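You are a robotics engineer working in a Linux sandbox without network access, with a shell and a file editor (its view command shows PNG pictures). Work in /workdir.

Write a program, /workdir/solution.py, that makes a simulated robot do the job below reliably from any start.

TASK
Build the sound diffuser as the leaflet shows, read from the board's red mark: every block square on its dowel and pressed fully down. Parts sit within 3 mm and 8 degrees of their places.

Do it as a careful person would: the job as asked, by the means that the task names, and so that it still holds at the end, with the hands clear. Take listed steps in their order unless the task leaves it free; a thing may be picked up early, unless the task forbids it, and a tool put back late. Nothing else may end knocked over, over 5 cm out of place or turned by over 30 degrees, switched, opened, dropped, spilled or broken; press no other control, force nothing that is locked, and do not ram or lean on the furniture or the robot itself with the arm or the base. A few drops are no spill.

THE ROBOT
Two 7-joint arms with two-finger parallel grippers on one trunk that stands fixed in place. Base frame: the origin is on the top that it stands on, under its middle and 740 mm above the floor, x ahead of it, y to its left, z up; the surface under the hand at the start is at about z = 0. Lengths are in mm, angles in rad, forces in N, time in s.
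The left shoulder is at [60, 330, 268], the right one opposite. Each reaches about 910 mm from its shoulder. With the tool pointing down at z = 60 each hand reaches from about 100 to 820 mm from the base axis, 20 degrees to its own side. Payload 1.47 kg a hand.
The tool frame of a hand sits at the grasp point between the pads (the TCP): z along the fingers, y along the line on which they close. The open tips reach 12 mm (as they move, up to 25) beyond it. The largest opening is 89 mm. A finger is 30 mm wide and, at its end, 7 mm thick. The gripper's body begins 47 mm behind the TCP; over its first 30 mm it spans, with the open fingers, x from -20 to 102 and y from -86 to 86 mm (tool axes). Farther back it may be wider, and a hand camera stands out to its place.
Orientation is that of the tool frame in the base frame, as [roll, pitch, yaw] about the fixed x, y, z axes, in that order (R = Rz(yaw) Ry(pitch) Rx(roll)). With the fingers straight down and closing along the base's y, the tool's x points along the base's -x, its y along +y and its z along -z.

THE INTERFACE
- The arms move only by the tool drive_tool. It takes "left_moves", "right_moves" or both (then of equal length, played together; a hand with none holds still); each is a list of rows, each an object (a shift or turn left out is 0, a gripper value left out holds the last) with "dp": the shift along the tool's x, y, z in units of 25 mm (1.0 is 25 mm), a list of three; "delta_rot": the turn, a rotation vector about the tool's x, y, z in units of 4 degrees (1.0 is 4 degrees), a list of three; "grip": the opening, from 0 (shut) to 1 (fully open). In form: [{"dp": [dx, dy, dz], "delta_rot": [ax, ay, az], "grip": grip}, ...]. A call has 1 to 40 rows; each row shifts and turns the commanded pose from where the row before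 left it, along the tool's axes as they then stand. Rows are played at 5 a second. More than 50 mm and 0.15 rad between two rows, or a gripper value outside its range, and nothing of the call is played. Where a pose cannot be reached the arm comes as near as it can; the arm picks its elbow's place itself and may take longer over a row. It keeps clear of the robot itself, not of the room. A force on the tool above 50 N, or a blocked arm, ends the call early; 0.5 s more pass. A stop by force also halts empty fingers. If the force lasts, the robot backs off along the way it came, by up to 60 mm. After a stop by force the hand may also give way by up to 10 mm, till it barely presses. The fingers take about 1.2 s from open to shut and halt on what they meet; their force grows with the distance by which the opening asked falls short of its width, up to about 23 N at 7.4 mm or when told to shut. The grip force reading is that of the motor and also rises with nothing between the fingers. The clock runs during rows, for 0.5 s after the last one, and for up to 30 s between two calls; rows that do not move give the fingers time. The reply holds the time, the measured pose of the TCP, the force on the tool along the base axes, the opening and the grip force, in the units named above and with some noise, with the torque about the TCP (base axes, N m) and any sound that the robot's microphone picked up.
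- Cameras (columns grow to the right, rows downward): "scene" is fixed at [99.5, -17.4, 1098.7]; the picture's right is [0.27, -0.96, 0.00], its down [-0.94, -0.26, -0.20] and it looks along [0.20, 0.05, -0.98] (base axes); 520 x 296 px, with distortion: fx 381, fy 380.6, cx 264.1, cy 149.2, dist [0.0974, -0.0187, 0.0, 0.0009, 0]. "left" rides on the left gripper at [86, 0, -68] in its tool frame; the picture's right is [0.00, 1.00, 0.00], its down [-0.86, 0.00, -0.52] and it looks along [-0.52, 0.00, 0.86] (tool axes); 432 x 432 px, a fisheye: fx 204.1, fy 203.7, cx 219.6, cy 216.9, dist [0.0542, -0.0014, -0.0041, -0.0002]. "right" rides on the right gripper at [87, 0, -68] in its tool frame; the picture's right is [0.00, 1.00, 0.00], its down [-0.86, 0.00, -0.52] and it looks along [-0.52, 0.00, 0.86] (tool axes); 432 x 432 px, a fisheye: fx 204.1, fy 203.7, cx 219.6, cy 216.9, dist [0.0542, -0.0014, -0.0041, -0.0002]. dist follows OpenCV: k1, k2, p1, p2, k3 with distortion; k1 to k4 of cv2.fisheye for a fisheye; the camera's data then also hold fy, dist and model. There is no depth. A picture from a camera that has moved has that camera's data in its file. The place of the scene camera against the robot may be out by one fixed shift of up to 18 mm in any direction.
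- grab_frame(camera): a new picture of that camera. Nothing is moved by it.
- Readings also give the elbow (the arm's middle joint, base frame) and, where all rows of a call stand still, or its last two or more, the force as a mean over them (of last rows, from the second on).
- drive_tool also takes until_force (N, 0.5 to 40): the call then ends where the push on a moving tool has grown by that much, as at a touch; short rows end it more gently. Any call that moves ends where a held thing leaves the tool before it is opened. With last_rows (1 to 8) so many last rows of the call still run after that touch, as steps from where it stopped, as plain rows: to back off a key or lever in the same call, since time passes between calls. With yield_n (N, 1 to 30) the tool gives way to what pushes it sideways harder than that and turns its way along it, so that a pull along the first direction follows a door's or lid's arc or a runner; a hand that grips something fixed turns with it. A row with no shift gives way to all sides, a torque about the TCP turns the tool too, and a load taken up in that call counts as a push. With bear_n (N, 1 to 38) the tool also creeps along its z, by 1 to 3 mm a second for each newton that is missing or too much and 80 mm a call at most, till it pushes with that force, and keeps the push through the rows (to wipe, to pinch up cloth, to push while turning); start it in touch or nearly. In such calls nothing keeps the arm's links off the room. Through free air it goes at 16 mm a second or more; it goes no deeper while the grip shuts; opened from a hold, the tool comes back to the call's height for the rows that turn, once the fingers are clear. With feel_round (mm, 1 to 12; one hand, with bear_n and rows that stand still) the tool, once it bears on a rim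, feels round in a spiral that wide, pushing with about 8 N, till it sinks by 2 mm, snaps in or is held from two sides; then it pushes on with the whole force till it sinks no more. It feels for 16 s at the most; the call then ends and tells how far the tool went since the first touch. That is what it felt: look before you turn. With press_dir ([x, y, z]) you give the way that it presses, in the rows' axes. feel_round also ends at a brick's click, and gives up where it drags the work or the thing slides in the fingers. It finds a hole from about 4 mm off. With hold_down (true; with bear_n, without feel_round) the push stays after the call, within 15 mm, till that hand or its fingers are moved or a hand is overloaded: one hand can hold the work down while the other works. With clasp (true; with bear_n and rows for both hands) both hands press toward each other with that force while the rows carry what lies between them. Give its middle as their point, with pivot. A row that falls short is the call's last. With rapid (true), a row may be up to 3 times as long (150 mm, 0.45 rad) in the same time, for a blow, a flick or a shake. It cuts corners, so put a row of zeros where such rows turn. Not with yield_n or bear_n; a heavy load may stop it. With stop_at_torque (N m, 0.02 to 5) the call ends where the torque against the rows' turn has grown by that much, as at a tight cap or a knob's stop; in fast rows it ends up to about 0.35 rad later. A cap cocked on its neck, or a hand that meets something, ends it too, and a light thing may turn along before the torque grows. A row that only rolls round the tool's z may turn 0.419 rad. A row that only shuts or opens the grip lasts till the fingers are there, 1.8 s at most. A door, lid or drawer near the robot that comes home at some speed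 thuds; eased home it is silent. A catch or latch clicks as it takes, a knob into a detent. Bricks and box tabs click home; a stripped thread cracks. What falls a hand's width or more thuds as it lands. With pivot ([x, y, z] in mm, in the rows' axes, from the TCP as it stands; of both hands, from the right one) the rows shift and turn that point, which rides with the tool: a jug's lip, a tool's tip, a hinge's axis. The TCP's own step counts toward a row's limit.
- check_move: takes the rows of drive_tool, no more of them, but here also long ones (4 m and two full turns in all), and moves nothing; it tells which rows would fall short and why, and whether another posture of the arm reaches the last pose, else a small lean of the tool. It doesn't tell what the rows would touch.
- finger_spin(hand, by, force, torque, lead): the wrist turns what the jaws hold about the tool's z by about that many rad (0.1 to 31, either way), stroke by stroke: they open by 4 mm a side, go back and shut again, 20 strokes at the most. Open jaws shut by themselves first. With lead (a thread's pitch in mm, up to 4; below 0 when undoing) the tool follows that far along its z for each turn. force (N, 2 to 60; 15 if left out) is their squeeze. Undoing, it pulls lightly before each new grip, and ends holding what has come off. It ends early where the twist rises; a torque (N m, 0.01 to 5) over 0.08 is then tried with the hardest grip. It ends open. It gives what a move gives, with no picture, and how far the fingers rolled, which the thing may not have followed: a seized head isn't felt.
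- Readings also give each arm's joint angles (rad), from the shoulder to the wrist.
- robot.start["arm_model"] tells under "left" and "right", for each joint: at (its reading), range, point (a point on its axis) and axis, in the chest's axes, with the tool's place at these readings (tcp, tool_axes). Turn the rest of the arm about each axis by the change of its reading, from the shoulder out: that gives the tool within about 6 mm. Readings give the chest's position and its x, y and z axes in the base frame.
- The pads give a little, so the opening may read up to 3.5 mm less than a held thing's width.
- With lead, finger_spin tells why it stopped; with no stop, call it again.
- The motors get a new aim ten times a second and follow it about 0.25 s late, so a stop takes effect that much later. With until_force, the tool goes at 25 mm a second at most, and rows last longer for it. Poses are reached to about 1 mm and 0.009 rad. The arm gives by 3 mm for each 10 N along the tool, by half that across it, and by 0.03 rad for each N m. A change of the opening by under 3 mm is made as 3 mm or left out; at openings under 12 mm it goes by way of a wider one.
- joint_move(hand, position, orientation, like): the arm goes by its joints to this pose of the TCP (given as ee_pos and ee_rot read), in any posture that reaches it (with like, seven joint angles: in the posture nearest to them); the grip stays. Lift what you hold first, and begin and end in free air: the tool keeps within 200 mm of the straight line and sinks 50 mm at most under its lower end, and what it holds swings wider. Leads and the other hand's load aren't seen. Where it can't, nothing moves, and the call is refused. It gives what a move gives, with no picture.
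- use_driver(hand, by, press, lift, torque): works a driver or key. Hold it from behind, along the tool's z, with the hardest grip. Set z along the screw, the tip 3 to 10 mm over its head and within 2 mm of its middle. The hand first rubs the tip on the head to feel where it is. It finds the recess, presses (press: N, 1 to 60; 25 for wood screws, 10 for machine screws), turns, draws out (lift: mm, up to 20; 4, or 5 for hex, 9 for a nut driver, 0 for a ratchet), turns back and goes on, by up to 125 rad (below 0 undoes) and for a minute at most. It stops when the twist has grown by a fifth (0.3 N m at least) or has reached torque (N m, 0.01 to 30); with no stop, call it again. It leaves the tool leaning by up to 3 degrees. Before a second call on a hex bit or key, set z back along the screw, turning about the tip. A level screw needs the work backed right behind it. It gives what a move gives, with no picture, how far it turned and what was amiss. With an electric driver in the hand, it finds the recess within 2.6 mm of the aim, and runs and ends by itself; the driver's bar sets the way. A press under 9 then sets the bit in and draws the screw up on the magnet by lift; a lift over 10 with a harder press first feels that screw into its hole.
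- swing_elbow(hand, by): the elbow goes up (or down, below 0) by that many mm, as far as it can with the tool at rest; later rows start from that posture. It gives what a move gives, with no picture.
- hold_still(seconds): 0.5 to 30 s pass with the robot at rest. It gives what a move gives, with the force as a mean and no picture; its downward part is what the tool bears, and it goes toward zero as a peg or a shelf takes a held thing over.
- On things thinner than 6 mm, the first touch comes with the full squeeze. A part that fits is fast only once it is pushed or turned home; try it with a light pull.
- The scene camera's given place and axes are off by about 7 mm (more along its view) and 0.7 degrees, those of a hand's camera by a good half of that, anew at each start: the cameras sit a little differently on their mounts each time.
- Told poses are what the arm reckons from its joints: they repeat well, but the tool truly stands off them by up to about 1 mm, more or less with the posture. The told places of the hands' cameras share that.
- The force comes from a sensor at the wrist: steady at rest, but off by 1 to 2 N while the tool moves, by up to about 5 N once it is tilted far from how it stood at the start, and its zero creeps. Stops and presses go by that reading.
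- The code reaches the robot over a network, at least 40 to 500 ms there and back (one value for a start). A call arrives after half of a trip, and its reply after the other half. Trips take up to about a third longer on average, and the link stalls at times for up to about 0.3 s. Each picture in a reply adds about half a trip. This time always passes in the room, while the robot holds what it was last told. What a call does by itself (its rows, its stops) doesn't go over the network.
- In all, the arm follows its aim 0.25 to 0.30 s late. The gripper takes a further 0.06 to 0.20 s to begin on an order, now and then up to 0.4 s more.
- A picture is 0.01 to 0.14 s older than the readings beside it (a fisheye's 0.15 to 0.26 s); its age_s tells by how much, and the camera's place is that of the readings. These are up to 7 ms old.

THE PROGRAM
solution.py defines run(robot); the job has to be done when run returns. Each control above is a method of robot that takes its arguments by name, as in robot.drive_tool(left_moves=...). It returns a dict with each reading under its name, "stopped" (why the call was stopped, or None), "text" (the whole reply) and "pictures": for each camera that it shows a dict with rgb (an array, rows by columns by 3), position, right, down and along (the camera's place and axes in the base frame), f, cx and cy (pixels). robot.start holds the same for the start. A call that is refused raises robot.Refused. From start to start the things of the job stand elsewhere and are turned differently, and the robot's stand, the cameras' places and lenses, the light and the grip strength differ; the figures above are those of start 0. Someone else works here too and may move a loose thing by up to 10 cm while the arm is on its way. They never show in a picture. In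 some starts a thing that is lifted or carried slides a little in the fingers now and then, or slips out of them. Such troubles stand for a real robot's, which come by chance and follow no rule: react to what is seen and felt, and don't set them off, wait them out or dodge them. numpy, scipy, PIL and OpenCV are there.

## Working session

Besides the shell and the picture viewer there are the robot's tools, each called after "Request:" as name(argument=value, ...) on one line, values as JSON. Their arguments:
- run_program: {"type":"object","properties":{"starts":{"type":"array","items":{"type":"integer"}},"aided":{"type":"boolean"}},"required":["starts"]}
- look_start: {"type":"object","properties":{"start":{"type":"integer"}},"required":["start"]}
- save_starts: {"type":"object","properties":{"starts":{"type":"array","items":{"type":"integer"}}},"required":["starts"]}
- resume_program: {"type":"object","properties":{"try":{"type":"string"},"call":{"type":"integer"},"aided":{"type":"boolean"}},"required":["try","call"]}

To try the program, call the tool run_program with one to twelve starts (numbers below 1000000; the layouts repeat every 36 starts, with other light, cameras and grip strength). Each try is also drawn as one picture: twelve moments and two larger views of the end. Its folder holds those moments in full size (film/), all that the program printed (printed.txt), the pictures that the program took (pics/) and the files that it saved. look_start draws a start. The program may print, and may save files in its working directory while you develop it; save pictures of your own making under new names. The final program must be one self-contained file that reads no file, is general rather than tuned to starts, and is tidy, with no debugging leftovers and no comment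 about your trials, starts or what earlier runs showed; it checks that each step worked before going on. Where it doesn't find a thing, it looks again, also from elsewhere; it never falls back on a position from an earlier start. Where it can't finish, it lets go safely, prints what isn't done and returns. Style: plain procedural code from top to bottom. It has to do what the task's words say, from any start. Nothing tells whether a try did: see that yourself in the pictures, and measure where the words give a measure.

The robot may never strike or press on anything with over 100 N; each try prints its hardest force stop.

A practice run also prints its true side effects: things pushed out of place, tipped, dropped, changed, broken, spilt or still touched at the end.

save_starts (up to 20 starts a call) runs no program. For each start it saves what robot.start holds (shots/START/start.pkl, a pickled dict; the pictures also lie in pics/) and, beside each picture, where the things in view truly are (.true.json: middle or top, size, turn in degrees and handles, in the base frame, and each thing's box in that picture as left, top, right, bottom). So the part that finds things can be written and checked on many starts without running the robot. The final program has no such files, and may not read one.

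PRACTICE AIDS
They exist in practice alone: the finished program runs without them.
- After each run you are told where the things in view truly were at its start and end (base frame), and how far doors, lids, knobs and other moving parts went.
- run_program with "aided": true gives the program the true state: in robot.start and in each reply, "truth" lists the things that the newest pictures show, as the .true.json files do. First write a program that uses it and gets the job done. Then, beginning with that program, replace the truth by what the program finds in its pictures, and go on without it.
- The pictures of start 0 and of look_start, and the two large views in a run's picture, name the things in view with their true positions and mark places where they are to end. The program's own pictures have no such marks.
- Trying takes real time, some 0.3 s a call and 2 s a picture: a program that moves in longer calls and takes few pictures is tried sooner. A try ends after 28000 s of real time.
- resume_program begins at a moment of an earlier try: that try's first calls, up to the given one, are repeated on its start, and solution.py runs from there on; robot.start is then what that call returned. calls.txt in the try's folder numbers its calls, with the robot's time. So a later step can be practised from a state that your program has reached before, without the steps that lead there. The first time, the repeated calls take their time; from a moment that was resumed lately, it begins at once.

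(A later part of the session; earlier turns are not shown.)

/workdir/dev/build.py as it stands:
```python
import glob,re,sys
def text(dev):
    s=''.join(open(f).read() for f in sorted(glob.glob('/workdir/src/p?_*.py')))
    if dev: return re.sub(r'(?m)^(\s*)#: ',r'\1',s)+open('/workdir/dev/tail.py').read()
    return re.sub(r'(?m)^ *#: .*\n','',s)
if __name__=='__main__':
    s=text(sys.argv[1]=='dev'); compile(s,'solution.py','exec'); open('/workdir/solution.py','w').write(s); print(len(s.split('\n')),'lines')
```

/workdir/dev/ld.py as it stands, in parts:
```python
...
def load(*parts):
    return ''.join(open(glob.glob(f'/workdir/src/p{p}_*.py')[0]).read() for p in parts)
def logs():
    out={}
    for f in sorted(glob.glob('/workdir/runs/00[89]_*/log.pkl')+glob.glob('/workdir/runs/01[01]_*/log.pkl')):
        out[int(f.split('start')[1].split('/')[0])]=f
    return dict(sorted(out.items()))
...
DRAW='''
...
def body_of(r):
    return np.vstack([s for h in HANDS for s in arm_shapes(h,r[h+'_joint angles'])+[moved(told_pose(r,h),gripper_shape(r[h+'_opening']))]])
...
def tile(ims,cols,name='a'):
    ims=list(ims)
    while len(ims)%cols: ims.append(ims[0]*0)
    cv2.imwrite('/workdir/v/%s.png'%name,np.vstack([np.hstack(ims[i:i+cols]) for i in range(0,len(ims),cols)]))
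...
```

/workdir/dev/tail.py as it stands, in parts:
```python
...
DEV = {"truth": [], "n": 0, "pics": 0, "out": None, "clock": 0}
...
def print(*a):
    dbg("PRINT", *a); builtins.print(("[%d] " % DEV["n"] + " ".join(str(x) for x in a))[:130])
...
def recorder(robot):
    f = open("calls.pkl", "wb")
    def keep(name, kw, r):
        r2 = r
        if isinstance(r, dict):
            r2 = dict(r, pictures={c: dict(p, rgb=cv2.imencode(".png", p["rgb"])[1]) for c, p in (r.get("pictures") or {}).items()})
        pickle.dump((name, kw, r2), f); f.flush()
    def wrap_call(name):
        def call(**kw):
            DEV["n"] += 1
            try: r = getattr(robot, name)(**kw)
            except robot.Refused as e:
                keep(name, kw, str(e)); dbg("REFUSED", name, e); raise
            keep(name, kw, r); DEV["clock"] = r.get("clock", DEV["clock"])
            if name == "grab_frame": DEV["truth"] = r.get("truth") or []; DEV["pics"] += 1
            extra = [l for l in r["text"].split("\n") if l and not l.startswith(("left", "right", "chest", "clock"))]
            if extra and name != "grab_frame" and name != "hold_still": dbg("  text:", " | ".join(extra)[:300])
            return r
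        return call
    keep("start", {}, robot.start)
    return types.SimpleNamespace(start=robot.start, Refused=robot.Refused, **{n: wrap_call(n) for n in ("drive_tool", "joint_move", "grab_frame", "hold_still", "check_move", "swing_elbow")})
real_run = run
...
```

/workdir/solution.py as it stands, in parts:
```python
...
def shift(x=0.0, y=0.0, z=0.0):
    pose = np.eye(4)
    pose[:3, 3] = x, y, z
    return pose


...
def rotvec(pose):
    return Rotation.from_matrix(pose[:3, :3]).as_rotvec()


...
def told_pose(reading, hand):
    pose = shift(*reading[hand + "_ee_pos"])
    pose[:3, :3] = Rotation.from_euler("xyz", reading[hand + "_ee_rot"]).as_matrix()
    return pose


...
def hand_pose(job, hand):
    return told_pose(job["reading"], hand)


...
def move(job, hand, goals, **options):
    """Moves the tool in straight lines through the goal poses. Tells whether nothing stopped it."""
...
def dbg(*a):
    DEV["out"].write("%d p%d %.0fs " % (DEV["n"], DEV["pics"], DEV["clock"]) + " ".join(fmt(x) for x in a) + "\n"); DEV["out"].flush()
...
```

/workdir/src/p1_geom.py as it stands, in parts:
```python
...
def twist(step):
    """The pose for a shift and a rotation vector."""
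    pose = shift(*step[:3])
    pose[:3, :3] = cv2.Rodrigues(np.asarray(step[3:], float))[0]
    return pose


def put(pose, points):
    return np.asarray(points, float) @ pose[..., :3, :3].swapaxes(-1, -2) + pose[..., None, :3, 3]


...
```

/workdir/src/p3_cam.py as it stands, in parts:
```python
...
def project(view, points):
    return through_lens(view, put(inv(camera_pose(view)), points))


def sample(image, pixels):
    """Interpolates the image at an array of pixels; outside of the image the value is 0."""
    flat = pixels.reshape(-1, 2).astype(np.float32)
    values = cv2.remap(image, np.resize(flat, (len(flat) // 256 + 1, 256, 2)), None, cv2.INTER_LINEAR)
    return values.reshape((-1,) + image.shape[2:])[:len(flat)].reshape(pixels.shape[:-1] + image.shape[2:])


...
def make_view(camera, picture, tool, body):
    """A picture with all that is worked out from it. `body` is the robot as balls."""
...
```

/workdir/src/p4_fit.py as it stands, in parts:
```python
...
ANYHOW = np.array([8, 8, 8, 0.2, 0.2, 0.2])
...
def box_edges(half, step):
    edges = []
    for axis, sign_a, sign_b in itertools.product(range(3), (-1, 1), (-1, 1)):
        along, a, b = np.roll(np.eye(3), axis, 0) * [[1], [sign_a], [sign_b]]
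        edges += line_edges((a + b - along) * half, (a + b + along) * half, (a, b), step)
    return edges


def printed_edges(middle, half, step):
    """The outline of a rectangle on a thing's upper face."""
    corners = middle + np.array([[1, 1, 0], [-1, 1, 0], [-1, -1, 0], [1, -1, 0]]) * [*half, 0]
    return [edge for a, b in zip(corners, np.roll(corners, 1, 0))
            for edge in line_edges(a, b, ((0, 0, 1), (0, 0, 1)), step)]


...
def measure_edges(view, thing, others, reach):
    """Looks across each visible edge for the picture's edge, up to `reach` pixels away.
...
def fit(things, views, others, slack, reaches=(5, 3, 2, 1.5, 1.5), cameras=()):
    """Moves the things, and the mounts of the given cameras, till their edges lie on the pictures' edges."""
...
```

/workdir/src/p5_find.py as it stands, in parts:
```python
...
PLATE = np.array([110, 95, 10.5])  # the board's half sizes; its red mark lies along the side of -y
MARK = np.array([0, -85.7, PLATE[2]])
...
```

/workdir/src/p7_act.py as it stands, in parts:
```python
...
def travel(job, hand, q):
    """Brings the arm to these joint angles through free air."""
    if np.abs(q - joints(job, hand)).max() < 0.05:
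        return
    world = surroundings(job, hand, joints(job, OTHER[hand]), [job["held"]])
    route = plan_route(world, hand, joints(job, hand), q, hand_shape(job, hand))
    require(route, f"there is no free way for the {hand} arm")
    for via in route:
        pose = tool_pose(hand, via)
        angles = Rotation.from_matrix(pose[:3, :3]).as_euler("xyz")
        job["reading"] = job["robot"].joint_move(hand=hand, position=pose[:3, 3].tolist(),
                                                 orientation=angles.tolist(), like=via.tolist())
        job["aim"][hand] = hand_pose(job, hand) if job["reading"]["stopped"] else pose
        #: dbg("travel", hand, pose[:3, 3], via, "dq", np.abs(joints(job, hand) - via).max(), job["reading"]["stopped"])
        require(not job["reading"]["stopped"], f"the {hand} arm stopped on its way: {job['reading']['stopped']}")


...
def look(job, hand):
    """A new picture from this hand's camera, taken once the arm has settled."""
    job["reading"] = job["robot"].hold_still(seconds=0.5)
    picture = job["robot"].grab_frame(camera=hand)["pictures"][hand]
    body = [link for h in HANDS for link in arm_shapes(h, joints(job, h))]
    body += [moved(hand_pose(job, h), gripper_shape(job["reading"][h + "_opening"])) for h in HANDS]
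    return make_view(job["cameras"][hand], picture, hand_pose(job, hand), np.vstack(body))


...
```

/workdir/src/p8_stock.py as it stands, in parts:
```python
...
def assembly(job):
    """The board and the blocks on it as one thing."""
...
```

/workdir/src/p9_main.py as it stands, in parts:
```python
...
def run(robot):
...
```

```bash
cd /workdir && cut -c1-230 runs/010_start39/dbg.txt | sed -n 12,60p; grep -E "grip d|board d|INSERT|pressed|SEATED|cam " runs/010_start37/dbg.txt | cut -c1-170 | head -70
```

```text
31 p9 44s travel left [380.00 280.00 320.00] [0.15 -0.53 0.00 2.27 -0.00 1.40 -2.46] dq 0.03 None
33 p10 45s STOCK 10 board [266.22 -14.05] 0.27 placed 0 blocks 20 clutter 35625
33 p10 45s     ((beige 247 -173 0.43) (beige 435 -239 0.35) (beige 445 185 0.33) (beige 491 -163 0.32) (beige 569 249 0.19) (teal 147 143 0.57) (teal 381 -161 0.56) (teal 301 294 0.52) (teal 295 166 0.51) (teal 79 235 0.42) (brown
33 p10 45s     cam left [1.04 0.59 -4.07] [-0.15 0.17 -0.18] 100.20
33 p10 45s     cam right [3.53 3.10 -0.54] [-0.02 0.14 -0.29] 100.00
33 p10 45s PLAN beige [445.39 185.88 15.00] (left 1) 0.15 1
34 p10 51s travel right [336.32 -446.83 380.00] [-0.40 -0.58 0.00 2.13 0.00 1.59 0.00] dq 0.01 None
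36 p10 58s travel left [445.39 185.88 170.87] [0.36 -0.12 -0.00 2.35 -0.00 0.91 1.91] dq 0.07 None
38 p11 59s refit beige [445.58 186.31] d [0.19 0.42] 0.35 cert 0.40 (0.85 54) true [0.30 -0.43 -0.00]
38 p11 59s others be243:85/54 be494:71/69 be259:94/54 te391:97/84 te489:74/67 te260:100/64 te284:84/84 br211:86/102 gr355:84/113 gr198:89/86 gr263:89/59
39 p11 64s move left [445.58 186.31 64.27] err [-0.18 -0.71 0.13] [-0.11 0.32 0.06] F (0.20 -0.30 0.20) (0.04 0.02 0.00) None
41 p12 65s refit beige [445.76 185.46] d [0.18 -0.85] 0.00 cert 0.34 (0.96 54) true [-0.54 -0.24 0.00]
41 p12 65s others be149:96/54 be173:46/54 te215:67/84 br113:60/75 gr311:73/23 gr100:62/45
42 p12 67s move left [445.76 185.46 34.27] err [-0.06 0.04 -0.27] [0.11 -0.15 0.06] F (0.20 -0.30 0.30) (0.04 0.02 -0.01) None
43 p12 69s closed 37.10 (0.00 -0.40 0.70)
44 p12 71s move left [445.90 185.40 184.25] err [-0.30 0.20 0.25] [-0.00 -0.00 0.00] F (0.20 0.00 -0.10) (0.00 0.03 0.00) None
45 p12 73s travel left [190.29 -28.40 184.27] [1.22 -0.24 0.00 2.43 0.00 0.96 1.23] dq 0.04 None
47 p13 74s grip d [0.31 0.29 -0.19] [-0.00 -0.38 0.02] cert 0.11 (0.87 54)
47 p13 74s board d [0.30 -0.36] 0.02 0.95 true block [-0.33 0.51 0.01] board [0.52 0.40 5.50]
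48 p13 79s move left [190.10 -28.50 74.01] err [0.30 0.10 0.39] [0.09 -0.02 -0.14] F (0.30 -0.20 0.30) (0.03 0.03 0.01) None
48 p13 79s approach beige 1 0 height 19.39 (11.00)
50 p14 80s grip d [0.33 -0.12 -0.18] [0.00 0.33 -0.03] cert 0.21 (0.83 54)
50 p14 80s board d [0.16 -0.27] -0.11 0.94 true block [0.13 0.43 -0.47] board [0.64 0.69 5.50]
51 p14 82s   text: stopped in row 3 (left hand): the force on the tool changed by as much as was asked; the commanded pose now lies on the row's line, as far along as the tool got
51 p14 82s move left [190.01 -28.76 48.83] err [-0.11 0.06 14.87] [-0.03 0.17 -0.00] F (0.20 -0.10 0.10) (0.06 0.01 0.00) stopped in row 3 (left hand): the force on the tool changed by as much as was asked; the commanded pose now 
51 p14 82s INSERT beige 1 1 height 8.87 (11.00)
52 p14 83s   text: stopped in row 3 (left hand): the force on the tool changed by as much as was asked; the commanded pose now lies on the row's line, as far along as the tool got
52 p14 83s move left [191.01 -28.75 48.83] err [-0.11 -0.45 16.37] [-0.03 0.05 -0.00] F (0.10 0.00 0.10) (0.00 0.01 0.00) stopped in row 3 (left hand): the force on the tool changed by as much as was asked; the commanded pose now 
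52 p14 83s INSERT beige 1 2 height 10.37 (11.00)
53 p14 85s   text: stopped in row 4 (left hand): the force on the tool changed by as much as was asked; the commanded pose now lies on the row's line, as far along as the tool got
53 p14 85s move left [189.01 -28.76 48.83] err [0.19 0.26 15.57] [-0.03 0.17 -0.00] F (0.10 -0.10 -0.30) (0.02 0.01 0.00) stopped in row 4 (left hand): the force on the tool changed by as much as was asked; the commanded pose now 
53 p14 85s INSERT beige 1 3 height 9.57 (11.00)
54 p14 86s   text: stopped in row 3 (left hand): the force on the tool changed by as much as was asked; the commanded pose now lies on the row's line, as far along as the tool got
54 p14 86s move left [190.02 -29.76 48.83] err [-0.52 -0.34 16.87] [0.09 -0.35 0.05] F (0.20 -0.10 0.00) (0.02 0.03 -0.01) stopped in row 3 (left hand): the force on the tool changed by as much as was asked; the commanded pose now
54 p14 86s INSERT beige 1 4 height 10.87 (11.00)
55 p14 88s   text: stopped in row 4 (left hand): the force on the tool changed by as much as was asked; the commanded pose now lies on the row's line, as far along as the tool got
55 p14 88s move left [190.01 -27.76 48.83] err [0.59 -0.04 15.87] [-0.03 0.16 0.05] F (-0.70 -0.40 0.90) (0.04 0.02 0.00) stopped in row 4 (left hand): the force on the tool changed by as much as was asked; the commanded pose now 
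55 p14 88s INSERT beige 1 5 height 9.87 (11.00)
56 p14 89s   text: stopped in row 3 (left hand): the force on the tool changed by as much as was asked; the commanded pose now lies on the row's line, as far along as the tool got
56 p14 89s move left [191.02 -29.75 48.83] err [0.18 0.65 16.47] [-0.03 0.16 0.05] F (0.10 0.30 1.40) (0.07 0.01 0.00) stopped in row 3 (left hand): the force on the tool changed by as much as was asked; the commanded pose now lie
56 p14 89s INSERT beige 1 6 height 10.47 (11.00)
57 p14 91s   text: stopped in row 3 (left hand): the force on the tool changed by as much as was asked; the commanded pose now lies on the row's line, as far along as the tool got
57 p14 91s move left [189.01 -27.76 48.83] err [-0.61 -0.54 15.67] [0.21 -0.35 0.05] F (0.30 0.20 0.70) (0.00 -0.01 -0.01) stopped in row 3 (left hand): the force on the tool changed by as much as was asked; the commanded pose now
57 p14 91s INSERT beige 1 7 height 9.67 (11.00)
58 p14 92s   text: stopped in row 3 (left hand): the force on the tool changed by as much as was asked; the commanded pose now lies on the row's line, as far along as the tool got
58 p14 92s move left [191.01 -27.75 48.83] err [0.39 -0.05 16.37] [-0.02 0.17 -0.00] F (-0.30 0.20 1.10) (0.02 0.04 0.00) stopped in row 3 (left hand): the force on the tool changed by as much as was asked; the commanded pose now 
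58 p14 92s INSERT beige 1 8 height 10.37 (11.00)
59 p14 94s   text: stopped in row 3 (left hand): the force on the tool changed by as much as was asked; the commanded pose now lies on the row's line, as far along as the tool got
59 p14 94s move left [189.02 -29.76 48.83] err [-0.22 -0.34 17.07] [-0.02 0.05 -0.00] F (0.00 -0.10 0.20) (0.01 0.00 0.00) stopped in row 3 (left hand): the force on the tool changed by as much as was asked; the commanded pose now
41 p12 69s     cam left [2.42 0.18 -3.19] [-0.35 0.23 0.16] 100.07
41 p12 69s     cam right [0.99 3.72 -11.22] [0.29 -0.04 0.55] 100.20
54 p15 98s grip d [-0.96 0.47 -0.29] [0.00 -0.60 0.07] cert 0.14 (0.81 54)
54 p15 98s board d [-0.13 -0.07] 0.11 0.94 true block [-0.56 0.18 0.04] board [1.43 0.19 5.32]
57 p16 105s grip d [0.06 -0.07 -0.23] [0.00 -0.39 -0.04] cert 0.26 (0.94 54)
57 p16 105s board d [0.04 -0.18] 0.06 0.83 true block [-0.79 0.46 -0.51] board [1.43 0.36 5.32]
58 p16 107s INSERT beige 1 1 height 10.60 (11.00)
59 p16 109s INSERT beige 1 2 height 9.73 (11.00)
60 p16 111s INSERT beige 1 3 height 9.32 (11.00)
61 p16 113s INSERT beige 1 4 height 9.13 (11.00)
62 p16 115s INSERT beige 1 5 height 1.42 (11.00)
63 p16 116s pressed [-0.09 0.13 1.32]
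67 p17 121s SEATED beige [-0.15 0.23 0.00] -0.17 0.45 (1.00 54) true [-0.80 -0.19 -1.00]
81 p20 149s grip d [-0.44 0.42 -0.24] [0.00 -0.19 -0.06] cert 0.18 (0.80 54)
81 p20 149s board d [-0.28 -0.18] -0.28 0.80 true block [-1.23 -0.36 0.03] board [0.97 -0.14 5.42]
84 p21 156s grip d [0.35 0.04 -0.22] [0.00 -0.14 -0.11] cert 0.17 (0.81 54)
84 p21 156s board d [-0.19 -0.15] 0.02 0.54 true block [-1.03 -0.33 0.05] board [1.09 0.07 5.39]
85 p21 158s INSERT beige 7 1 height 9.76 (11.00)
86 p21 160s INSERT beige 7 2 height 11.36 (11.00)
87 p21 162s INSERT beige 7 3 height 1.77 (11.00)
88 p21 164s pressed [0.47 1.20 1.77]
92 p22 169s SEATED beige [0.18 0.53 0.00] -0.36 0.37 (0.91 54) true [-0.34 -0.37 -1.00]
106 p25 199s grip d [-0.83 0.45 -0.32] [-0.00 -0.22 0.06] cert 0.17 (0.91 54)
106 p25 199s board d [0.36 0.01] 0.18 0.81 true block [-0.97 -0.38 -0.29] board [1.64 -0.22 5.27]
109 p26 205s grip d [0.05 0.03 -0.19] [-0.00 0.82 0.06] cert 0.17 (0.89 54)
109 p26 205s board d [-0.77 0.33] 0.07 0.70 true block [-1.46 -0.51 -0.16] board [0.85 -0.55 5.44]
110 p26 209s INSERT beige 10 1 height 1.39 (30.00 11.00)
111 p26 210s pressed [0.21 -0.14 1.39]
115 p27 216s SEATED beige [0.03 0.06 0.00] 0.58 0.41 (0.91 54) true [-1.04 -0.71 -1.00]
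127 p30 239s grip d [-0.09 0.42 -0.22] [0.01 -0.14 -0.14] cert 0.19 (0.85 54)
127 p30 239s board d [1.45 0.71] -0.01 0.78 true block [-0.82 0.93 -0.52] board [3.23 1.40 4.57]
130 p31 246s grip d [0.36 0.03 -0.26] [-0.00 -0.28 0.02] cert 0.23 (0.93 54)
130 p31 246s board d [-0.69 0.46] -0.24 0.49 true block [0.16 -0.00 -0.07] board [3.61 0.70 4.39]
131 p31 249s INSERT beige 12 1 height 1.81 (11.00)
132 p31 250s pressed [-0.11 0.49 1.01]
136 p32 255s SEATED beige [-0.09 -0.86 0.00] -0.79 0.45 (0.93 54) true [0.75 0.74 -1.00]
148 p35 280s grip d [-0.60 0.35 -0.27] [-0.00 0.21 0.02] cert 0.29 (0.96 54)
148 p35 280s board d [-1.38 -0.64] -0.22 0.83 true block [-1.67 0.07 -0.14] board [0.30 0.10 5.56]
151 p36 287s grip d [0.38 0.09 -0.28] [-0.01 0.03 0.10] cert 0.32 (1.00 54)
151 p36 287s board d [-0.31 0.52] 0.34 0.49 true block [-0.86 0.41 -0.72] board [-0.19 0.45 5.67]
152 p36 289s INSERT beige 18 1 height 9.29 (11.00)
153 p36 291s INSERT beige 18 2 height 9.69 (11.00)
154 p36 293s INSERT beige 18 3 height 9.70 (11.00)
155 p36 295s INSERT beige 18 4 height 1.61 (11.00)
156 p36 297s pressed [-0.34 0.14 1.61]
160 p37 303s SEATED beige [-0.06 0.11 0.00] 0.38 0.52 (1.00 54) true [-0.49 0.29 -1.00]
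172 p40 324s grip d [-0.54 0.47 -0.16] [-0.02 0.62 0.16] cert 0.50 (0.95 64)
172 p40 324s board d [-0.13 -1.14] 0.13 0.82 true block [-0.77 0.14 -0.46] board [-0.16 -0.16 5.50]
175 p41 331s grip d [0.12 0.01 -0.10] [-0.01 -0.02 0.07] cert 0.43 (0.94 64)
175 p41 331s board d [-0.45 -0.65] 0.11 0.66 true block [-0.84 -0.32 -0.25] board [-0.53 0.53 5.50]
176 p41 334s INSERT teal 2 1 height 1.37 (30.00 11.00)
177 p41 335s pressed [-0.29 0.76 -0.24]
181 p42 340s SEATED teal [0.09 0.53 -0.00] 0.12 0.40 (0.81 64) true [-0.96 -0.35 -0.50]
193 p45 361s grip d [-0.74 0.42 -0.16] [-0.00 0.46 0.14] cert 0.58 (0.97 64)
193 p45 361s board d [0.82 0.11] -0.15 0.93 true block [-1.42 0.47 -0.66] board [0.45 0.05 5.50]
196 p46 367s grip d [0.11 0.01 -0.15] [-0.01 0.02 0.05] cert 0.52 (0.98 64)
196 p46 367s board d [-0.12 0.05] 0.10 0.74 true block [-0.74 -0.15 -0.01] board [0.32 0.01 5.50]
197 p46 370s INSERT teal 4 1 height 9.02 (30.00 11.00)
198 p46 372s INSERT teal 4 2 height 10.01 (30.00 11.00)
199 p46 374s INSERT teal 4 3 height 1.11 (30.00 11.00)
200 p46 376s pressed [-0.84 -0.02 -0.09]
204 p47 381s SEATED teal [-0.41 0.07 -0.00] -0.53 0.36 (0.81 64) true [0.19 -0.85 -0.50]
216 p50 405s grip d [0.23 0.46 -0.24] [-0.01 -0.33 0.04] cert 0.40 (0.91 64)
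216 p50 405s board d [0.23 0.72] -0.06 0.92 true block [0.48 0.58 -0.44] board [0.61 0.63 5.50]
219 p51 411s grip d [0.13 -0.02 -0.25] [0.02 -0.04 0.03] cert 0.41 (0.94 64)
219 p51 411s board d [0.04 0.23] -0.01 0.82 true block [0.68 0.48 -0.58] board [0.76 0.65 5.51]
220 p51 415s INSERT teal 9 1 height 8.69 (55.00 30.00 11.00)
221 p51 417s INSERT teal 9 2 height 8.99 (55.00 30.00 11.00)
222 p51 419s INSERT teal 9 3 height 8.29 (55.00 30.00 11.00)
223 p51 421s INSERT teal 9 4 height 9.09 (55.00 30.00 11.00)
```

```bash
cd /workdir && ls runs | tr '\n' ' '; echo; for d in runs/00[4-7]_*; do echo $d; wc -l $d/printed.txt; done; cut -c1-200 runs/006_*/printed.txt | tail -45
```

```text
003_start0 004_start0 005_start0 006_start0 007_start0 008_start36 008_start41 008_start47 008_start66 009_start37 009_start38 009_start39 009_start40 009_start41 009_start42 009_start43 009_start44 009_start45 009_start46 009_start48 009_start49 010_start36 010_start37 010_start38 010_start39 
runs/004_start0
72 runs/004_start0/printed.txt
runs/005_start0
110 runs/005_start0/printed.txt
runs/006_start0
84 runs/006_start0/printed.txt
runs/007_start0
36 runs/007_start0/printed.txt
go right [324.5   8.3 120. ] err [-0.52 -0.65  0.  ] [ 0.08  0.12 -0.39] F [-0.1, -0.1, -0.7] [0.02, -0.03, -0.01] op 36.8 23.0 dt 0.9 real 1.7 None []
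OFF (0, 3)
go right [325.    7.6 119.8] err [-0.02 -0.35 -0.2 ] [ 0.08  0.12 -0.39] F [-0.2, -0.2, -0.6] [0.04, -0.04, -0.01] op 36.8 22.3 dt 0.8 real 0.8 None []
go right [325.2   7.9 116. ] err [ 0.18 -0.05  6.  ] [ 0.08  0.12 -0.39] F [-0.3, -0.1, 0.4] [-0.04, -0.01, -0.01] op 36.8 22.4 dt 2.0 real 2.0 stopped in row 7 (right hand): the force on the tool cha
go right [324.7   7.9 120. ] err [-0.32 -0.05  0.  ] [ 0.25 -0.38  0.07] F [-0.2, -0.1, -0.5] [0.02, -0.04, -0.01] op 36.8 23.5 dt 0.9 real 0.8 None []
OFF (0, 2)
go right [325.4   6.8 120. ] err [ 0.38 -0.15  0.  ] [ 0.25 -0.38  0.07] F [-0.1, -0.2, -0.7] [0.03, -0.02, -0.01] op 36.8 22.4 dt 0.8 real 0.8 None []
go right [324.9   6.2 115. ] err [-0.12 -0.75  5.  ] [ 0.07 -0.34  0.13] F [-0.6, -1.2, -0.2] [-0.07, -0.09, -0.01] op 36.8 23.0 dt 2.1 real 2.7 stopped in row 8 (right hand): the force on the tool ch
go right [324.6   7.4 120.4] err [-0.42  0.45  0.4 ] [0.01 0.23 0.02] F [-0.2, 0.2, -0.6] [-0.01, -0.05, -0.01] op 36.8 22.6 dt 1.0 real 0.9 None []
OFF (0, -5)
go right [325.3  -0.1 120. ] err [ 0.28 -0.05  0.  ] [0.01 0.23 0.02] F [-0.4, -0.3, -0.4] [0.04, -0.06, -0.01] op 36.8 22.6 dt 0.8 real 0.7 None []
go right [325.4   0.6 115.8] err [0.38 0.65 5.8 ] [-0.11  0.22  0.02] F [-0.5, -0.3, 0.6] [0.01, -0.05, 0.0] op 36.8 22.7 dt 2.2 real 1.8 stopped in row 8 (right hand): the force on the tool changed b
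go right [324.4   0.4 119.9] err [-0.62  0.45 -0.1 ] [0.01 0.23 0.07] F [-0.1, -0.2, -0.5] [0.04, -0.02, 0.0] op 36.8 22.7 dt 0.8 real 2.0 None []
OFF (0, -4)
go right [324.5   0.5 119.9] err [-0.52 -0.45 -0.1 ] [0.01 0.23 0.02] F [-0.2, -0.1, -0.7] [0.02, -0.04, 0.0] op 36.8 22.9 dt 0.8 real 0.6 None []
go right [324.5   1.1 116. ] err [-0.52  0.15  6.  ] [-0.11  0.22  0.02] F [-0.6, -0.4, 0.4] [0.02, -0.04, -0.01] op 36.8 22.8 dt 2.1 real 1.7 stopped in row 8 (right hand): the force on the tool chan
go right [325.2   1.3 120.1] err [0.18 0.35 0.1 ] [ 0.06 -0.28  0.13] F [-0.4, 0.0, -0.4] [0.0, -0.07, -0.01] op 36.8 23.4 dt 0.9 real 0.7 None []
OFF (0, -3)
go right [325.3   1.3 120. ] err [ 0.28 -0.65  0.  ] [ 0.06 -0.28  0.02] F [-0.2, 0.2, -0.8] [-0.02, -0.05, -0.01] op 36.8 22.4 dt 0.8 real 0.7 None []
go right [325.2   2.3 116.1] err [0.18 0.35 6.1 ] [ 0.06 -0.28  0.02] F [-0.2, -0.2, 0.5] [0.02, -0.02, 0.0] op 36.8 22.5 dt 2.1 real 2.7 stopped in row 7 (right hand): the force on the tool changed b
go right [324.9   1.6 120.1] err [-0.12 -0.35  0.1 ] [ 0.4  -0.19 -0.04] F [-0.4, 0.0, -0.5] [-0.01, -0.07, -0.02] op 36.8 22.9 dt 0.8 real 0.9 None []
OFF (0, -2)
go right [324.6   2.7 120. ] err [-0.42 -0.25  0.  ] [ 0.4  -0.19 -0.04] F [-0.4, 0.0, -0.6] [0.0, -0.07, -0.01] op 36.8 23.0 dt 0.8 real 0.8 None []
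go right [325.1   3.1 114.5] err [0.08 0.15 4.5 ] [ 0.63 -0.16  0.13] F [-0.3, 0.8, 0.2] [0.1, -0.03, -0.01] op 36.8 22.8 dt 2.3 real 2.1 stopped in row 8 (right hand): the force on the tool changed b
go right [324.9   2.2 120.1] err [-0.12 -0.75  0.1 ] [-0.26 -0.03  0.02] F [-0.5, 0.0, -0.7] [0.01, -0.08, 0.0] op 36.8 22.6 dt 0.8 real 1.6 None []
OFF (0, 0)
go right [324.6   4.1 120. ] err [-0.42 -0.85  0.  ] [-0.26 -0.03  0.02] F [-0.3, -0.1, -0.5] [0.02, -0.05, 0.01] op 36.8 22.9 dt 0.8 real 0.7 None []
go right [324.8   4.8 110.2] err [-0.22 -0.15  0.2 ] [-0.2  -0.02  0.02] F [-0.2, 0.4, -0.3] [0.03, -0.03, 0.0] op 36.8 23.5 dt 2.7 real 2.4 None []
go right [324.9   4.2 119.9] err [-0.12 -0.75 -0.1 ] [-0.26 -0.03  0.02] F [-0.4, -0.1, -0.4] [0.01, -0.06, -0.01] op 36.8 23.3 dt 0.8 real 0.9 None []
go right [324.7   4.6 117.7] err [-0.32 -0.35 -0.3 ] [-0.26 -0.03  0.02] F [-0.4, -0.3, -0.4] [0.05, -0.07, 0.0] op 36.8 22.5 dt 1.2 real 1.9 None []
go right [324.6   4.6 116.2] err [-0.42 -0.35  0.2 ] [-0.26 -0.03  0.02] F [-0.3, 0.0, -0.5] [0.0, -0.05, 0.0] op 36.8 23.0 dt 1.3 real 1.0 None []
go right [324.8   4.5 113.9] err [-0.22 -0.45 -0.1 ] [-0.26 -0.03  0.02] F [-0.3, -0.2, -0.5] [0.03, -0.06, 0.01] op 36.8 22.9 dt 1.2 real 1.0 None []
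go right [324.8   4.5 111.6] err [-0.22 -0.45 -0.4 ] [-0.26 -0.03  0.02] F [-0.1, 0.0, -0.6] [0.01, -0.03, 0.0] op 36.8 23.0 dt 1.2 real 1.1 None []
go right [324.7   4.2 110.2] err [-0.32 -0.75  0.2 ] [-0.26 -0.03  0.02] F [-0.2, 0.1, -0.5] [0.04, -0.05, 0.0] op 36.8 23.0 dt 1.3 real 1.0 None []
go right [324.6   4.3 108. ] err [-0.42 -0.65  0.  ] [-0.26 -0.03  0.02] F [-0.1, 0.4, -0.5] [-0.02, -0.02, -0.01] op 36.8 23.3 dt 1.2 real 1.8 None []
go right [324.6   4.5 105.8] err [-0.42 -0.45 -0.2 ] [-0.26 -0.03  0.02] F [-0.3, 0.4, -0.2] [-0.02, -0.07, 0.0] op 36.8 22.7 dt 1.2 real 1.1 None []
go right [324.9   4.7 104.9] err [-0.12 -0.25  0.9 ] [-0.26 -0.03  0.02] F [-0.9, -0.7, 2.8] [-0.04, -0.01, 0.0] op 36.8 23.0 dt 1.3 real 1.1 None []
go right [325.    4.8 104.9] err [-0.02 -0.15  2.9 ] [-0.26 -0.03  0.02] F [-2.0, -2.3, 7.2] [-0.1, 0.05, 0.0] op 36.8 22.8 dt 1.2 real 1.0 None []
go right [325.2   5.  104.9] err [0.18 0.05 4.9 ] [-0.26 -0.03  0.02] F [-3.2, -3.8, 11.2] [-0.15, 0.1, 0.0] op 36.8 23.0 dt 1.2 real 1.1 None []
go right [325.4   4.9 104.9] err [ 0.38 -0.05  6.9 ] [-0.22  0.09  0.13] F [-5.1, -4.7, 15.2] [-0.1, 0.15, 0.02] op 36.8 22.6 dt 1.2 real 1.8 None []
go right [325.3   5.  104.8] err [0.28 0.05 8.8 ] [-0.2  -0.08  0.02] F [-5.0, -5.3, 18.6] [-0.15, 0.13, 0.0] op 36.8 23.4 dt 1.2 real 1.1 None []
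go right [325.6   5.  103.6] err [0.58 0.05 9.6 ] [-0.19 -0.19  0.02] F [-5.2, -5.7, 19.6] [-0.15, 0.05, -0.02] op 36.8 23.2 dt 1.2 real 1.0 None []
go right [326.    4.9 101.9] err [ 0.98 -0.05  9.9 ] [-0.19 -0.19  0.02] F [-4.6, -5.5, 19.8] [-0.16, 0.07, -0.02] op 36.8 22.3 dt 1.3 real 1.1 None []
grip right [325.6   4.5 101.8]  F [0.1, 0.2, 0.0] [-0.02, 0.01, 0.0] op 49.3 0.1 dt 2.0 real 1.4 None []
go right [324.5   4.2 151.4] err [-0.52 -0.75 -0.6 ] [-0.23  0.21  0.02] F [0.0, 0.1, -0.1] [-0.01, -0.02, 0.0] op 49.3 0.0 dt 1.2 real 1.3 None []
```

```bash
cd /workdir && cat > dev/e1.py <<'E'

def real_run(robot):
    h='left'; job={'robot':robot,'reading':robot.start,'aim':{h:told_pose(robot.start,h)}}
    T=hand_pose(job,h); T[:3,3]=190.0,-28.76,54.83
    def go(off,mode):
        move(job,h,[shift(z=70-hand_pose(job,h)[2,3])@hand_pose(job,h)])
        move(job,h,[shift(off[0],off[1],14)@T]); a=hand_pose(job,h); t=job['reading']['clock']
        still=[{'dp':[0,0,0]}]
        if mode=='A': move(job,h,[shift(z=-22)@a],until_force=12)
        else:
            kw={'B':dict(bear_n=8,yield_n=1.5),'C':dict(bear_n=10,feel_round=3),'D':dict(bear_n=10)}[mode]
            job['reading']=robot.drive_tool(left_moves=still*(3 if mode=='C' else 10),**kw); job['aim'][h]=hand_pose(job,h)
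        r=job['reading']; b=hand_pose(job,h)
        dbg('RES',mode,a[:2,3]-T[:2,3],'->',b[:3,3]-T[:3,3],np.degrees(rotvec(b@inv(T))),r[h+'_contact_force'],r['clock']-t,(r['stopped'] or '')[:200])
    for mode in 'CABD':
        for off in [(0,0),(1,0),(0,-1.5),(-2,0),(0,3)]: go(off,mode)
        dbg('RES',[t for t in robot.grab_frame(camera=h)['truth'] if 'board' in t['name']][0])
    move(job,h,[shift(z=70-hand_pose(job,h)[2,3])@hand_pose(job,h)])
E
python3 dev/build.py dev; cat dev/e1.py >> solution.py; sed -n 47,51p runs/010_start39/calls.txt | cut -c1-100
```

```text
1113 lines
47 73.9 s grab_frame
48 79.0 s drive_tool
49 80.1 s hold_still
50 80.2 s grab_frame
51 81.7 s drive_tool
```

Request:
resume_program(try="runs/010_start39", call=49, aided=true)

```text
start 39: the program ran to its end; ended at 163 s after 65 calls; force stops 0; side effects: df beige2 is still touched; picture: runs/011_start39/film.png
truly, at the start (base frame, mm): dowel board middle [266.0, -14.0, 16.0], turned 0.0 degrees; beige block middle [569.0, 249.0, 15.0], turned 76.0 degrees; beige block middle [492.0, -163.0, 15.0], turned -156.0 degrees; beige block middle [446.0, 186.0, 15.0], turned -91.0 degrees; beige block middle [435.0, -240.0, 15.0], turned 94.0 degrees; beige block middle [247.0, -174.0, 15.0], turned -161.0 degrees; teal block middle [80.0, 236.0, 28.0], turned -89.0 degrees; teal block middle [382.0, -162.0, 28.0], turned 155.0 degrees; teal block middle [147.0, 144.0, 28.0], turned -40.0 degrees; teal block middle [302.0, 295.0, 28.0], turned 169.0 degrees; teal block middle [295.0, 167.0, 28.0], turned 114.0 degrees; brown block middle [608.0, -333.0, 40.0], turned 144.0 degrees; brown block middle [393.0, 301.0, 40.0], turned -90.0 degrees; brown block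 middle [473.0, -329.0, 40.0], turned 83.0 degrees; brown block middle [288.0, -425.0, 40.0], turned -60.0 degrees; brown block middle [253.0, -266.0, 40.0], turned -169.0 degrees
truly, at the end (base frame, mm): dowel board middle [266.0, -11.0, 16.0], turned -1.0 degrees; beige block middle [569.0, 249.0, 15.0], turned 76.0 degrees; beige block middle [492.0, -163.0, 15.0], turned -156.0 degrees; beige block middle [191.0, -26.0, 48.0], turned -180.0 degrees; beige block middle [435.0, -240.0, 15.0], turned 94.0 degrees; beige block middle [247.0, -174.0, 15.0], turned -161.0 degrees; teal block middle [80.0, 236.0, 28.0], turned -89.0 degrees; teal block middle [382.0, -162.0, 28.0], turned 155.0 degrees; teal block middle [147.0, 144.0, 28.0], turned -40.0 degrees; teal block middle [302.0, 295.0, 28.0], turned 169.0 degrees; teal block middle [295.0, 167.0, 28.0], turned 114.0 degrees; brown block middle [608.0, -333.0, 40.0], turned 144.0 degrees; brown block middle [393.0, 301.0, 40.0], turned -90.0 degrees; brown block middle [473.0, -329.0, 40.0], turned 83.0 degrees; brown block middle [288.0, -425.0, 40.0], turned -60.0 degrees; brown block middle [253.0, -266.0, 40.0], turned -169.0 degrees
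clock 163 real 87
```

```bash
cd /workdir && d=$(ls -d runs/011*); grep RES $d/dbg.txt | cut -c1-260; grep text: $d/dbg.txt | head -6 | cut -c1-330
```

```text
3 p0 85s RES C [0.30 -0.44] -> [-0.10 0.36 1.97] [-0.13 0.52 -0.06] (-0.10 0.30 1.20) 3.10 stopped in row 3 (left hand): it sank and bears again, or is held from two sides; the commanded pose is now the measured one
6 p0 90s RES C [1.10 0.16] -> [-0.80 0.66 1.97] [-0.06 -0.11 -0.00] (-0.10 0.30 1.50) 3.10 stopped in row 3 (left hand): it sank and bears again, or is held from two sides; the commanded pose is now the measured one
9 p0 94s RES C [-0.20 -1.14] -> [-0.70 0.66 1.57] [0.06 -0.11 -0.11] (0.00 0.50 1.50) 3.00 stopped in row 3 (left hand): it sank and bears again, or is held from two sides; the commanded pose is now the measured one
12 p0 100s RES C [-2.00 0.86] -> [-1.00 1.06 1.87] [-0.18 -0.12 -0.12] (0.10 0.30 1.60) 4.10 stopped in row 3 (left hand): it sank and bears again, or is held from two sides; the commanded pose is now the measured one
15 p0 105s RES C [0.50 3.16] -> [-0.90 1.76 1.97] [-0.18 -0.17 -0.12] (-0.20 -0.40 1.70) 3.60 stopped in row 3 (left hand): it sank and bears again, or is held from two sides; the commanded pose is now the measured one
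16 p1 105s RES {'name': 'dowel board', 'centre': [266.0, -13.0, 16.0], 'size': [220.0, 190.0, 32.0], 'yaw': 0.0, 'tilt': 0, 'foot_top_z': [0.0, 32.0]}
19 p1 108s RES A [-0.30 -0.64] -> [0.10 -0.94 10.77] [0.23 -0.11 0.00] (0.20 0.10 0.10) 1.20 stopped in row 2 (left hand): the force on the tool changed by as much as was asked; the commanded pose now lies on the row's line, as far along as the tool got
22 p1 111s RES A [1.10 -0.14] -> [1.10 0.06 10.67] [-0.41 0.23 -0.00] (-0.20 0.30 0.50) 1.20 stopped in row 2 (left hand): the force on the tool changed by as much as was asked; the commanded pose now lies on the row's line, as far along as the tool got
25 p1 114s RES A [0.20 -1.64] -> [0.40 -2.64 11.17] [0.17 -0.11 -0.11] (0.00 0.00 0.20) 1.20 stopped in row 2 (left hand): the force on the tool changed by as much as was asked; the commanded pose now lies on the row's line, as far along as the tool got
28 p1 116s RES A [-1.80 -0.74] -> [-1.80 -0.64 10.27] [0.17 -0.11 -0.11] (0.10 0.50 0.70) 1.30 stopped in row 2 (left hand): the force on the tool changed by as much as was asked; the commanded pose now lies on the row's line, as far along as the tool got
31 p1 120s RES A [0.10 3.36] -> [-0.70 2.36 1.37] [-0.18 0.11 0.17] (-0.20 -0.70 1.90) 1.50 stopped in row 3 (left hand): the force on the tool changed by as much as was asked; the commanded pose now lies on the row's line, as far along as the tool got
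32 p2 120s RES {'name': 'dowel board', 'centre': [266.0, -13.0, 16.0], 'size': [220.0, 190.0, 32.0], 'yaw': 0.0, 'tilt': 0, 'foot_top_z': [0.0, 32.0]}
35 p2 124s RES B [-0.30 -0.94] -> [0.30 -1.44 11.07] [-0.11 -0.00 0.17] (-0.80 0.60 7.90) 2.60 
38 p2 128s RES B [1.10 -0.24] -> [1.10 -0.74 10.87] [0.52 0.12 0.06] (-0.60 -0.20 7.90) 2.60 
41 p2 133s RES B [-0.90 -1.74] -> [-0.30 -1.94 10.97] [0.34 -0.11 0.00] (-0.50 0.40 8.10) 2.60 
44 p2 137s RES B [-2.20 0.36] -> [-2.00 -0.54 11.07] [-0.07 0.29 -0.00] (-0.70 0.40 8.10) 2.60 
47 p2 141s RES B [0.30 3.26] -> [-0.70 4.26 1.17] [-0.18 -0.29 -0.06] (-1.70 3.20 9.70) 2.60 
48 p3 141s RES {'name': 'dowel board', 'centre': [266.0, -11.0, 16.0], 'size': [220.0, 190.0, 32.0], 'yaw': -1.0, 'tilt': 0, 'foot_top_z': [0.0, 32.0]}
51 p3 145s RES D [0.60 -0.14] -> [1.00 -1.44 10.77] [0.29 0.29 0.00] (-1.00 2.40 9.40) 2.60 
54 p3 150s RES D [0.30 0.36] -> [0.80 -0.74 10.87] [-0.18 0.11 -0.06] (-1.50 3.40 11.60) 2.60 
57 p3 154s RES D [0.30 -1.74] -> [0.20 -2.24 10.87] [0.00 -0.29 -0.06] (-1.20 2.30 9.50) 2.70 
60 p3 158s RES D [-2.70 1.16] -> [-1.50 -0.34 10.77] [0.23 0.17 0.06] (-1.10 2.50 9.20) 2.60 
63 p3 162s RES D [0.70 3.16] -> [0.40 2.66 9.47] [0.00 -0.17 -0.00] (-1.30 3.10 8.30) 2.60 
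64 p4 162s RES {'name': 'dowel board', 'centre': [266.0, -11.0, 16.0], 'size': [220.0, 190.0, 32.0], 'yaw': -1.0, 'tilt': 0, 'foot_top_z': [0.0, 32.0]}
3 p0 85s   text: the left tool went since the first touch: [-0.4, 1.1, -8.0] | stopped in row 3 (left hand): it sank and bears again, or is held from two sides; the commanded pose is now the measured one
6 p0 90s   text: the left tool went since the first touch: [-1.4, 1.4, -8.4] | stopped in row 3 (left hand): it sank and bears again, or is held from two sides; the commanded pose is now the measured one
9 p0 94s   text: the left tool went since the first touch: [-0.6, 1.9, -9.0] | stopped in row 3 (left hand): it sank and bears again, or is held from two sides; the commanded pose is now the measured one
12 p0 100s   text: the left tool went since the first touch: [0.3, 0.9, -7.9] | stopped in row 3 (left hand): it sank and bears again, or is held from two sides; the commanded pose is now the measured one
15 p0 105s   text: the left tool went since the first touch: [-1.1, -0.3, -8.2] | stopped in row 3 (left hand): it sank and bears again, or is held from two sides; the commanded pose is now the measured one
19 p1 108s   text: stopped in row 2 (left hand): the force on the tool changed by as much as was asked; the commanded pose now lies on the row's line, as far along as the tool got
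```

```bash
cd /workdir && cat > dev/rp.py <<'E'
"""replay helpers: exec(SRC) gives the dev build; replay(dir, stop) runs it against the log"""
from ld import *
import build, cv2, numpy as np, types
def calls(d):
    d=glob.glob('/workdir/runs/'+d+'*')[0] if not os.path.isdir(d) else d
    out=[]; f=open(d+'/calls.pkl','rb')
    while True:
        try: n,kw,r=pickle.load(f)
        except EOFError: return out
        if isinstance(r,dict):
            for p in r['pictures'].values(): p['rgb']=cv2.imdecode(p['rgb'],1)
        out.append((n,kw,r))
class Refused(Exception): pass
class End(BaseException): pass
def fake(C,stop=None):
    k=[0]
    def mk(name):
        def call(**kw):
            k[0]+=1
            if k[0]>=len(C) or (stop and k[0]>stop): raise End('end')
            n,kw0,r=C[k[0]]
            if n!=name: raise End('diverged at %d: %s vs logged %s'%(k[0],name,n))
            if isinstance(r,str): raise Refused(r)
            return r
        return call
    return types.SimpleNamespace(start=C[0][2],Refused=Refused,**{n:mk(n) for n in ("drive_tool","joint_move","grab_frame","hold_still","check_move","swing_elbow")})
SRC=build.text(True)+DRAW+'''
def replay(d,stop=None):
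    os.makedirs('/tmp/rp',exist_ok=True); os.chdir('/tmp/rp'); C=calls(d); DEV.update(n=0,pics=0)
    try: run(fake(C,stop))
    except End as e: builtins.print(e)
    return DEV['job'],C
def view_at(C,k,cams):
    r=[c[2] for c in C[:k] if isinstance(c[2],dict) and 'left_ee_pos' in c[2]][-1]; h=C[k][1]['camera']
    v=make_view(cams[h],C[k][2]['pictures'][h],told_pose(r,h),body_of(r)); v.update(hand=h,truth=C[k][2].get('truth'),reading=r,k=k); return v
P=builtins.print
'''
E
cat > dev/a1.py <<'E'
from rp import *
exec(SRC)
job,C=replay('010_start37',219)
ims=[]
for k in (57,219):
    v=view_at(C,k,job['cameras']); ims.append(cv2.resize(v['lens']['rgb'][...,::-1],None,fx=2.2,fy=2.2,interpolation=cv2.INTER_CUBIC))
tile(ims,2)
E
cd dev && python3 a1.py
```

```text
end
```

View /workdir/v/a.png

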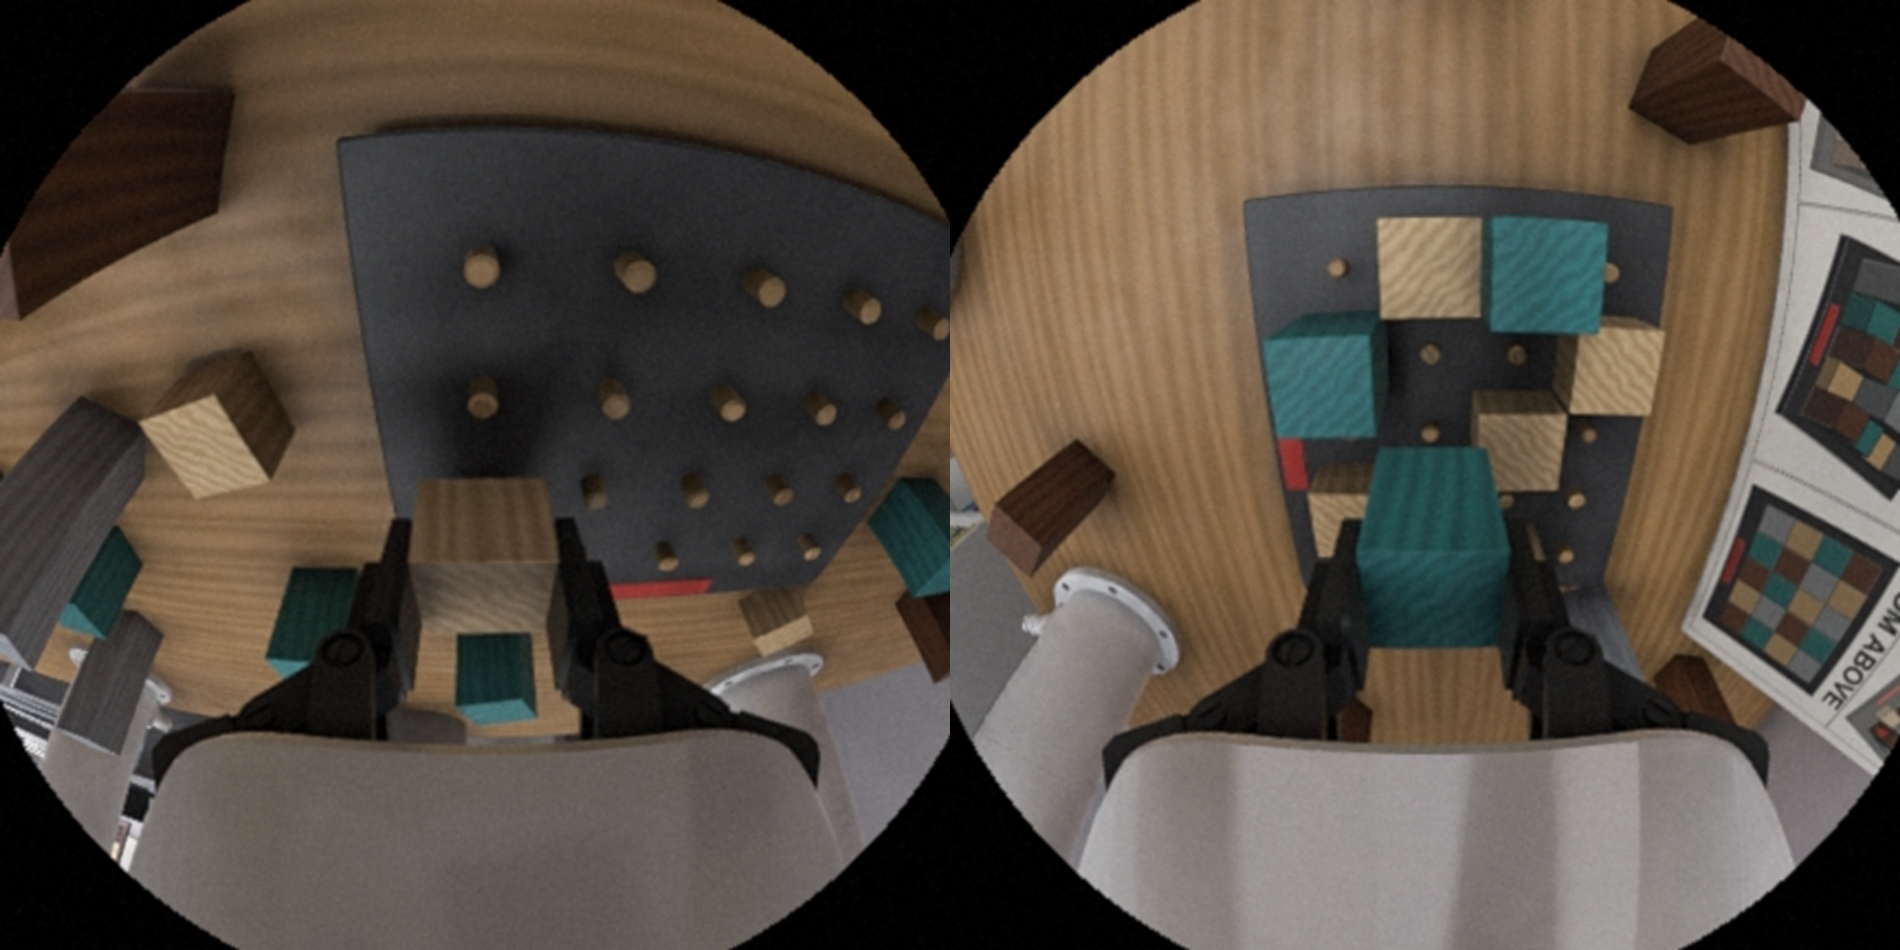

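```bash
cd /workdir/dev && cat > a2.py <<'E'
from rp import *
exec(SRC)
from scipy.optimize import least_squares
S=[]
orig=fit_board
def fit_board(job,views,reaches):
    r=orig(job,views,reaches)
    if len(views)==1: S.append((views[0],dict(job['board']),[dict(b) for b in job['blocks']]))
    return r
job,C=replay(sys.argv[1])
nb=len(box_edges(PLATE,8)); nm=len(printed_edges(MARK,(35.3,6),5))
for gamma in (1,2.2):
  rows=[];res=[]
  D=[]
  for v,B,bl in S:
    v=dict(v); lin=255*(v['lens']['rgb'].astype(np.float32)/255)**gamma*(1 if gamma==1 else 2); v['rgb']=cv2.GaussianBlur(lin,(0,0),0.7)
    j=dict(board=B,blocks=bl); W=assembly(j); fit([W],[v],bl,ANYHOW,(3,2,1.5,1.5))
    p,n,o,c=measure_edges(v,W,bl,2); L=put(inv(W['pose']),p); idx=cdist(L,W['edges'][:,0]).argmin(1)
    px=project(v,p); g=v['rgb'].mean(2); e=px+n*o[:,None]; a,b=sample(g,e+n*2),sample(g,e-n*2)
    m=c>6; D.append((v,W['pose'],L[m],idx[m],n[m],e[m],((a-b)/(a+b))[m],W['edges'][idx[m]]))
  def f(x):
    out=[]
    for i,(v,T,L,idx,n,e,s,E) in enumerate(D):
        L=L.copy(); pl=idx<nb; mk=(idx>=nb)&(idx<nb+nm); dw=(idx>=nb+nm)&(idx<nb+nm+160); bk=idx>=nb+nm+160
        L[pl,0]*=1+x[0]/110; L[pl,1]*=1+x[1]/95; L[pl,2]+=x[2]*(L[pl,2]+PLATE[2])/(2*PLATE[2]); L[pl,1]+=x[3]; L[mk,1]+=x[4]; L[mk,2]+=x[2]
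        L[dw]-=x[5]*E[dw,2]; L[bk,2]+=x[6]
        w=dict(v,camera=dict(v['camera'],zoom=1+x[8+(v['camera'] is job['cameras']['right'])]/100))
        out.append(((project(w,put(T@twist(x[10+6*i:16+6*i]*[1,1,1,.01,.01,.01]),L))-e)*n).sum(1)+x[7]*s)
    return np.concatenate(out)
  r=least_squares(f,np.zeros(10+6*len(D)),loss='cauchy',f_scale=.4,max_nfev=12)
  P(gamma,'hx hy top ploff mark rad blockz bias zoom',r.x[:10],'med',np.median(abs(r.fun)),len(r.fun))
  P(np.array([(T@twist(r.x[10+6*i:16+6*i]*[1,1,1,.01,.01,.01]))[2,3]-PLATE[2] for i,(v,T,*_) in enumerate(D)]))
E
python3 a2.py 010_start37
```

```text
[258] Setback: the teal block doesn't go onto its dowel
[258] placed 8
clock 487 real 18
1 hx hy top ploff mark rad blockz bias zoom [-0.09 -0.27  0.23 -0.28 -0.06 -0.42  1.49 -0.07  0.8   0.43] med 0.21425555634794896 8350
[ 0.33  0.96  0.09  0.27  0.92 -0.15 -0.08  0.35 -0.17  0.35  0.49  0.28 -0.08  0.63 -0.2  -0.13  0.76  0.47  0.36  0.34  0.01  0.2   0.34  0.34 -0.45 -0.25]
2.2 hx hy top ploff mark rad blockz bias zoom [-0.1  -0.25  0.01 -0.29 -0.02 -0.5   1.31  0.35  1.08  0.32] med 0.21422815755469668 7449
[ 0.78  1.07  0.6  -0.01  0.57 -0.59  0.3   0.64  0.22  0.72  0.81  0.62  0.32  1.01  0.36  0.66  1.14  0.9   0.89  0.69  0.4   0.63  0.74  0.77  0.13  0.17]
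```

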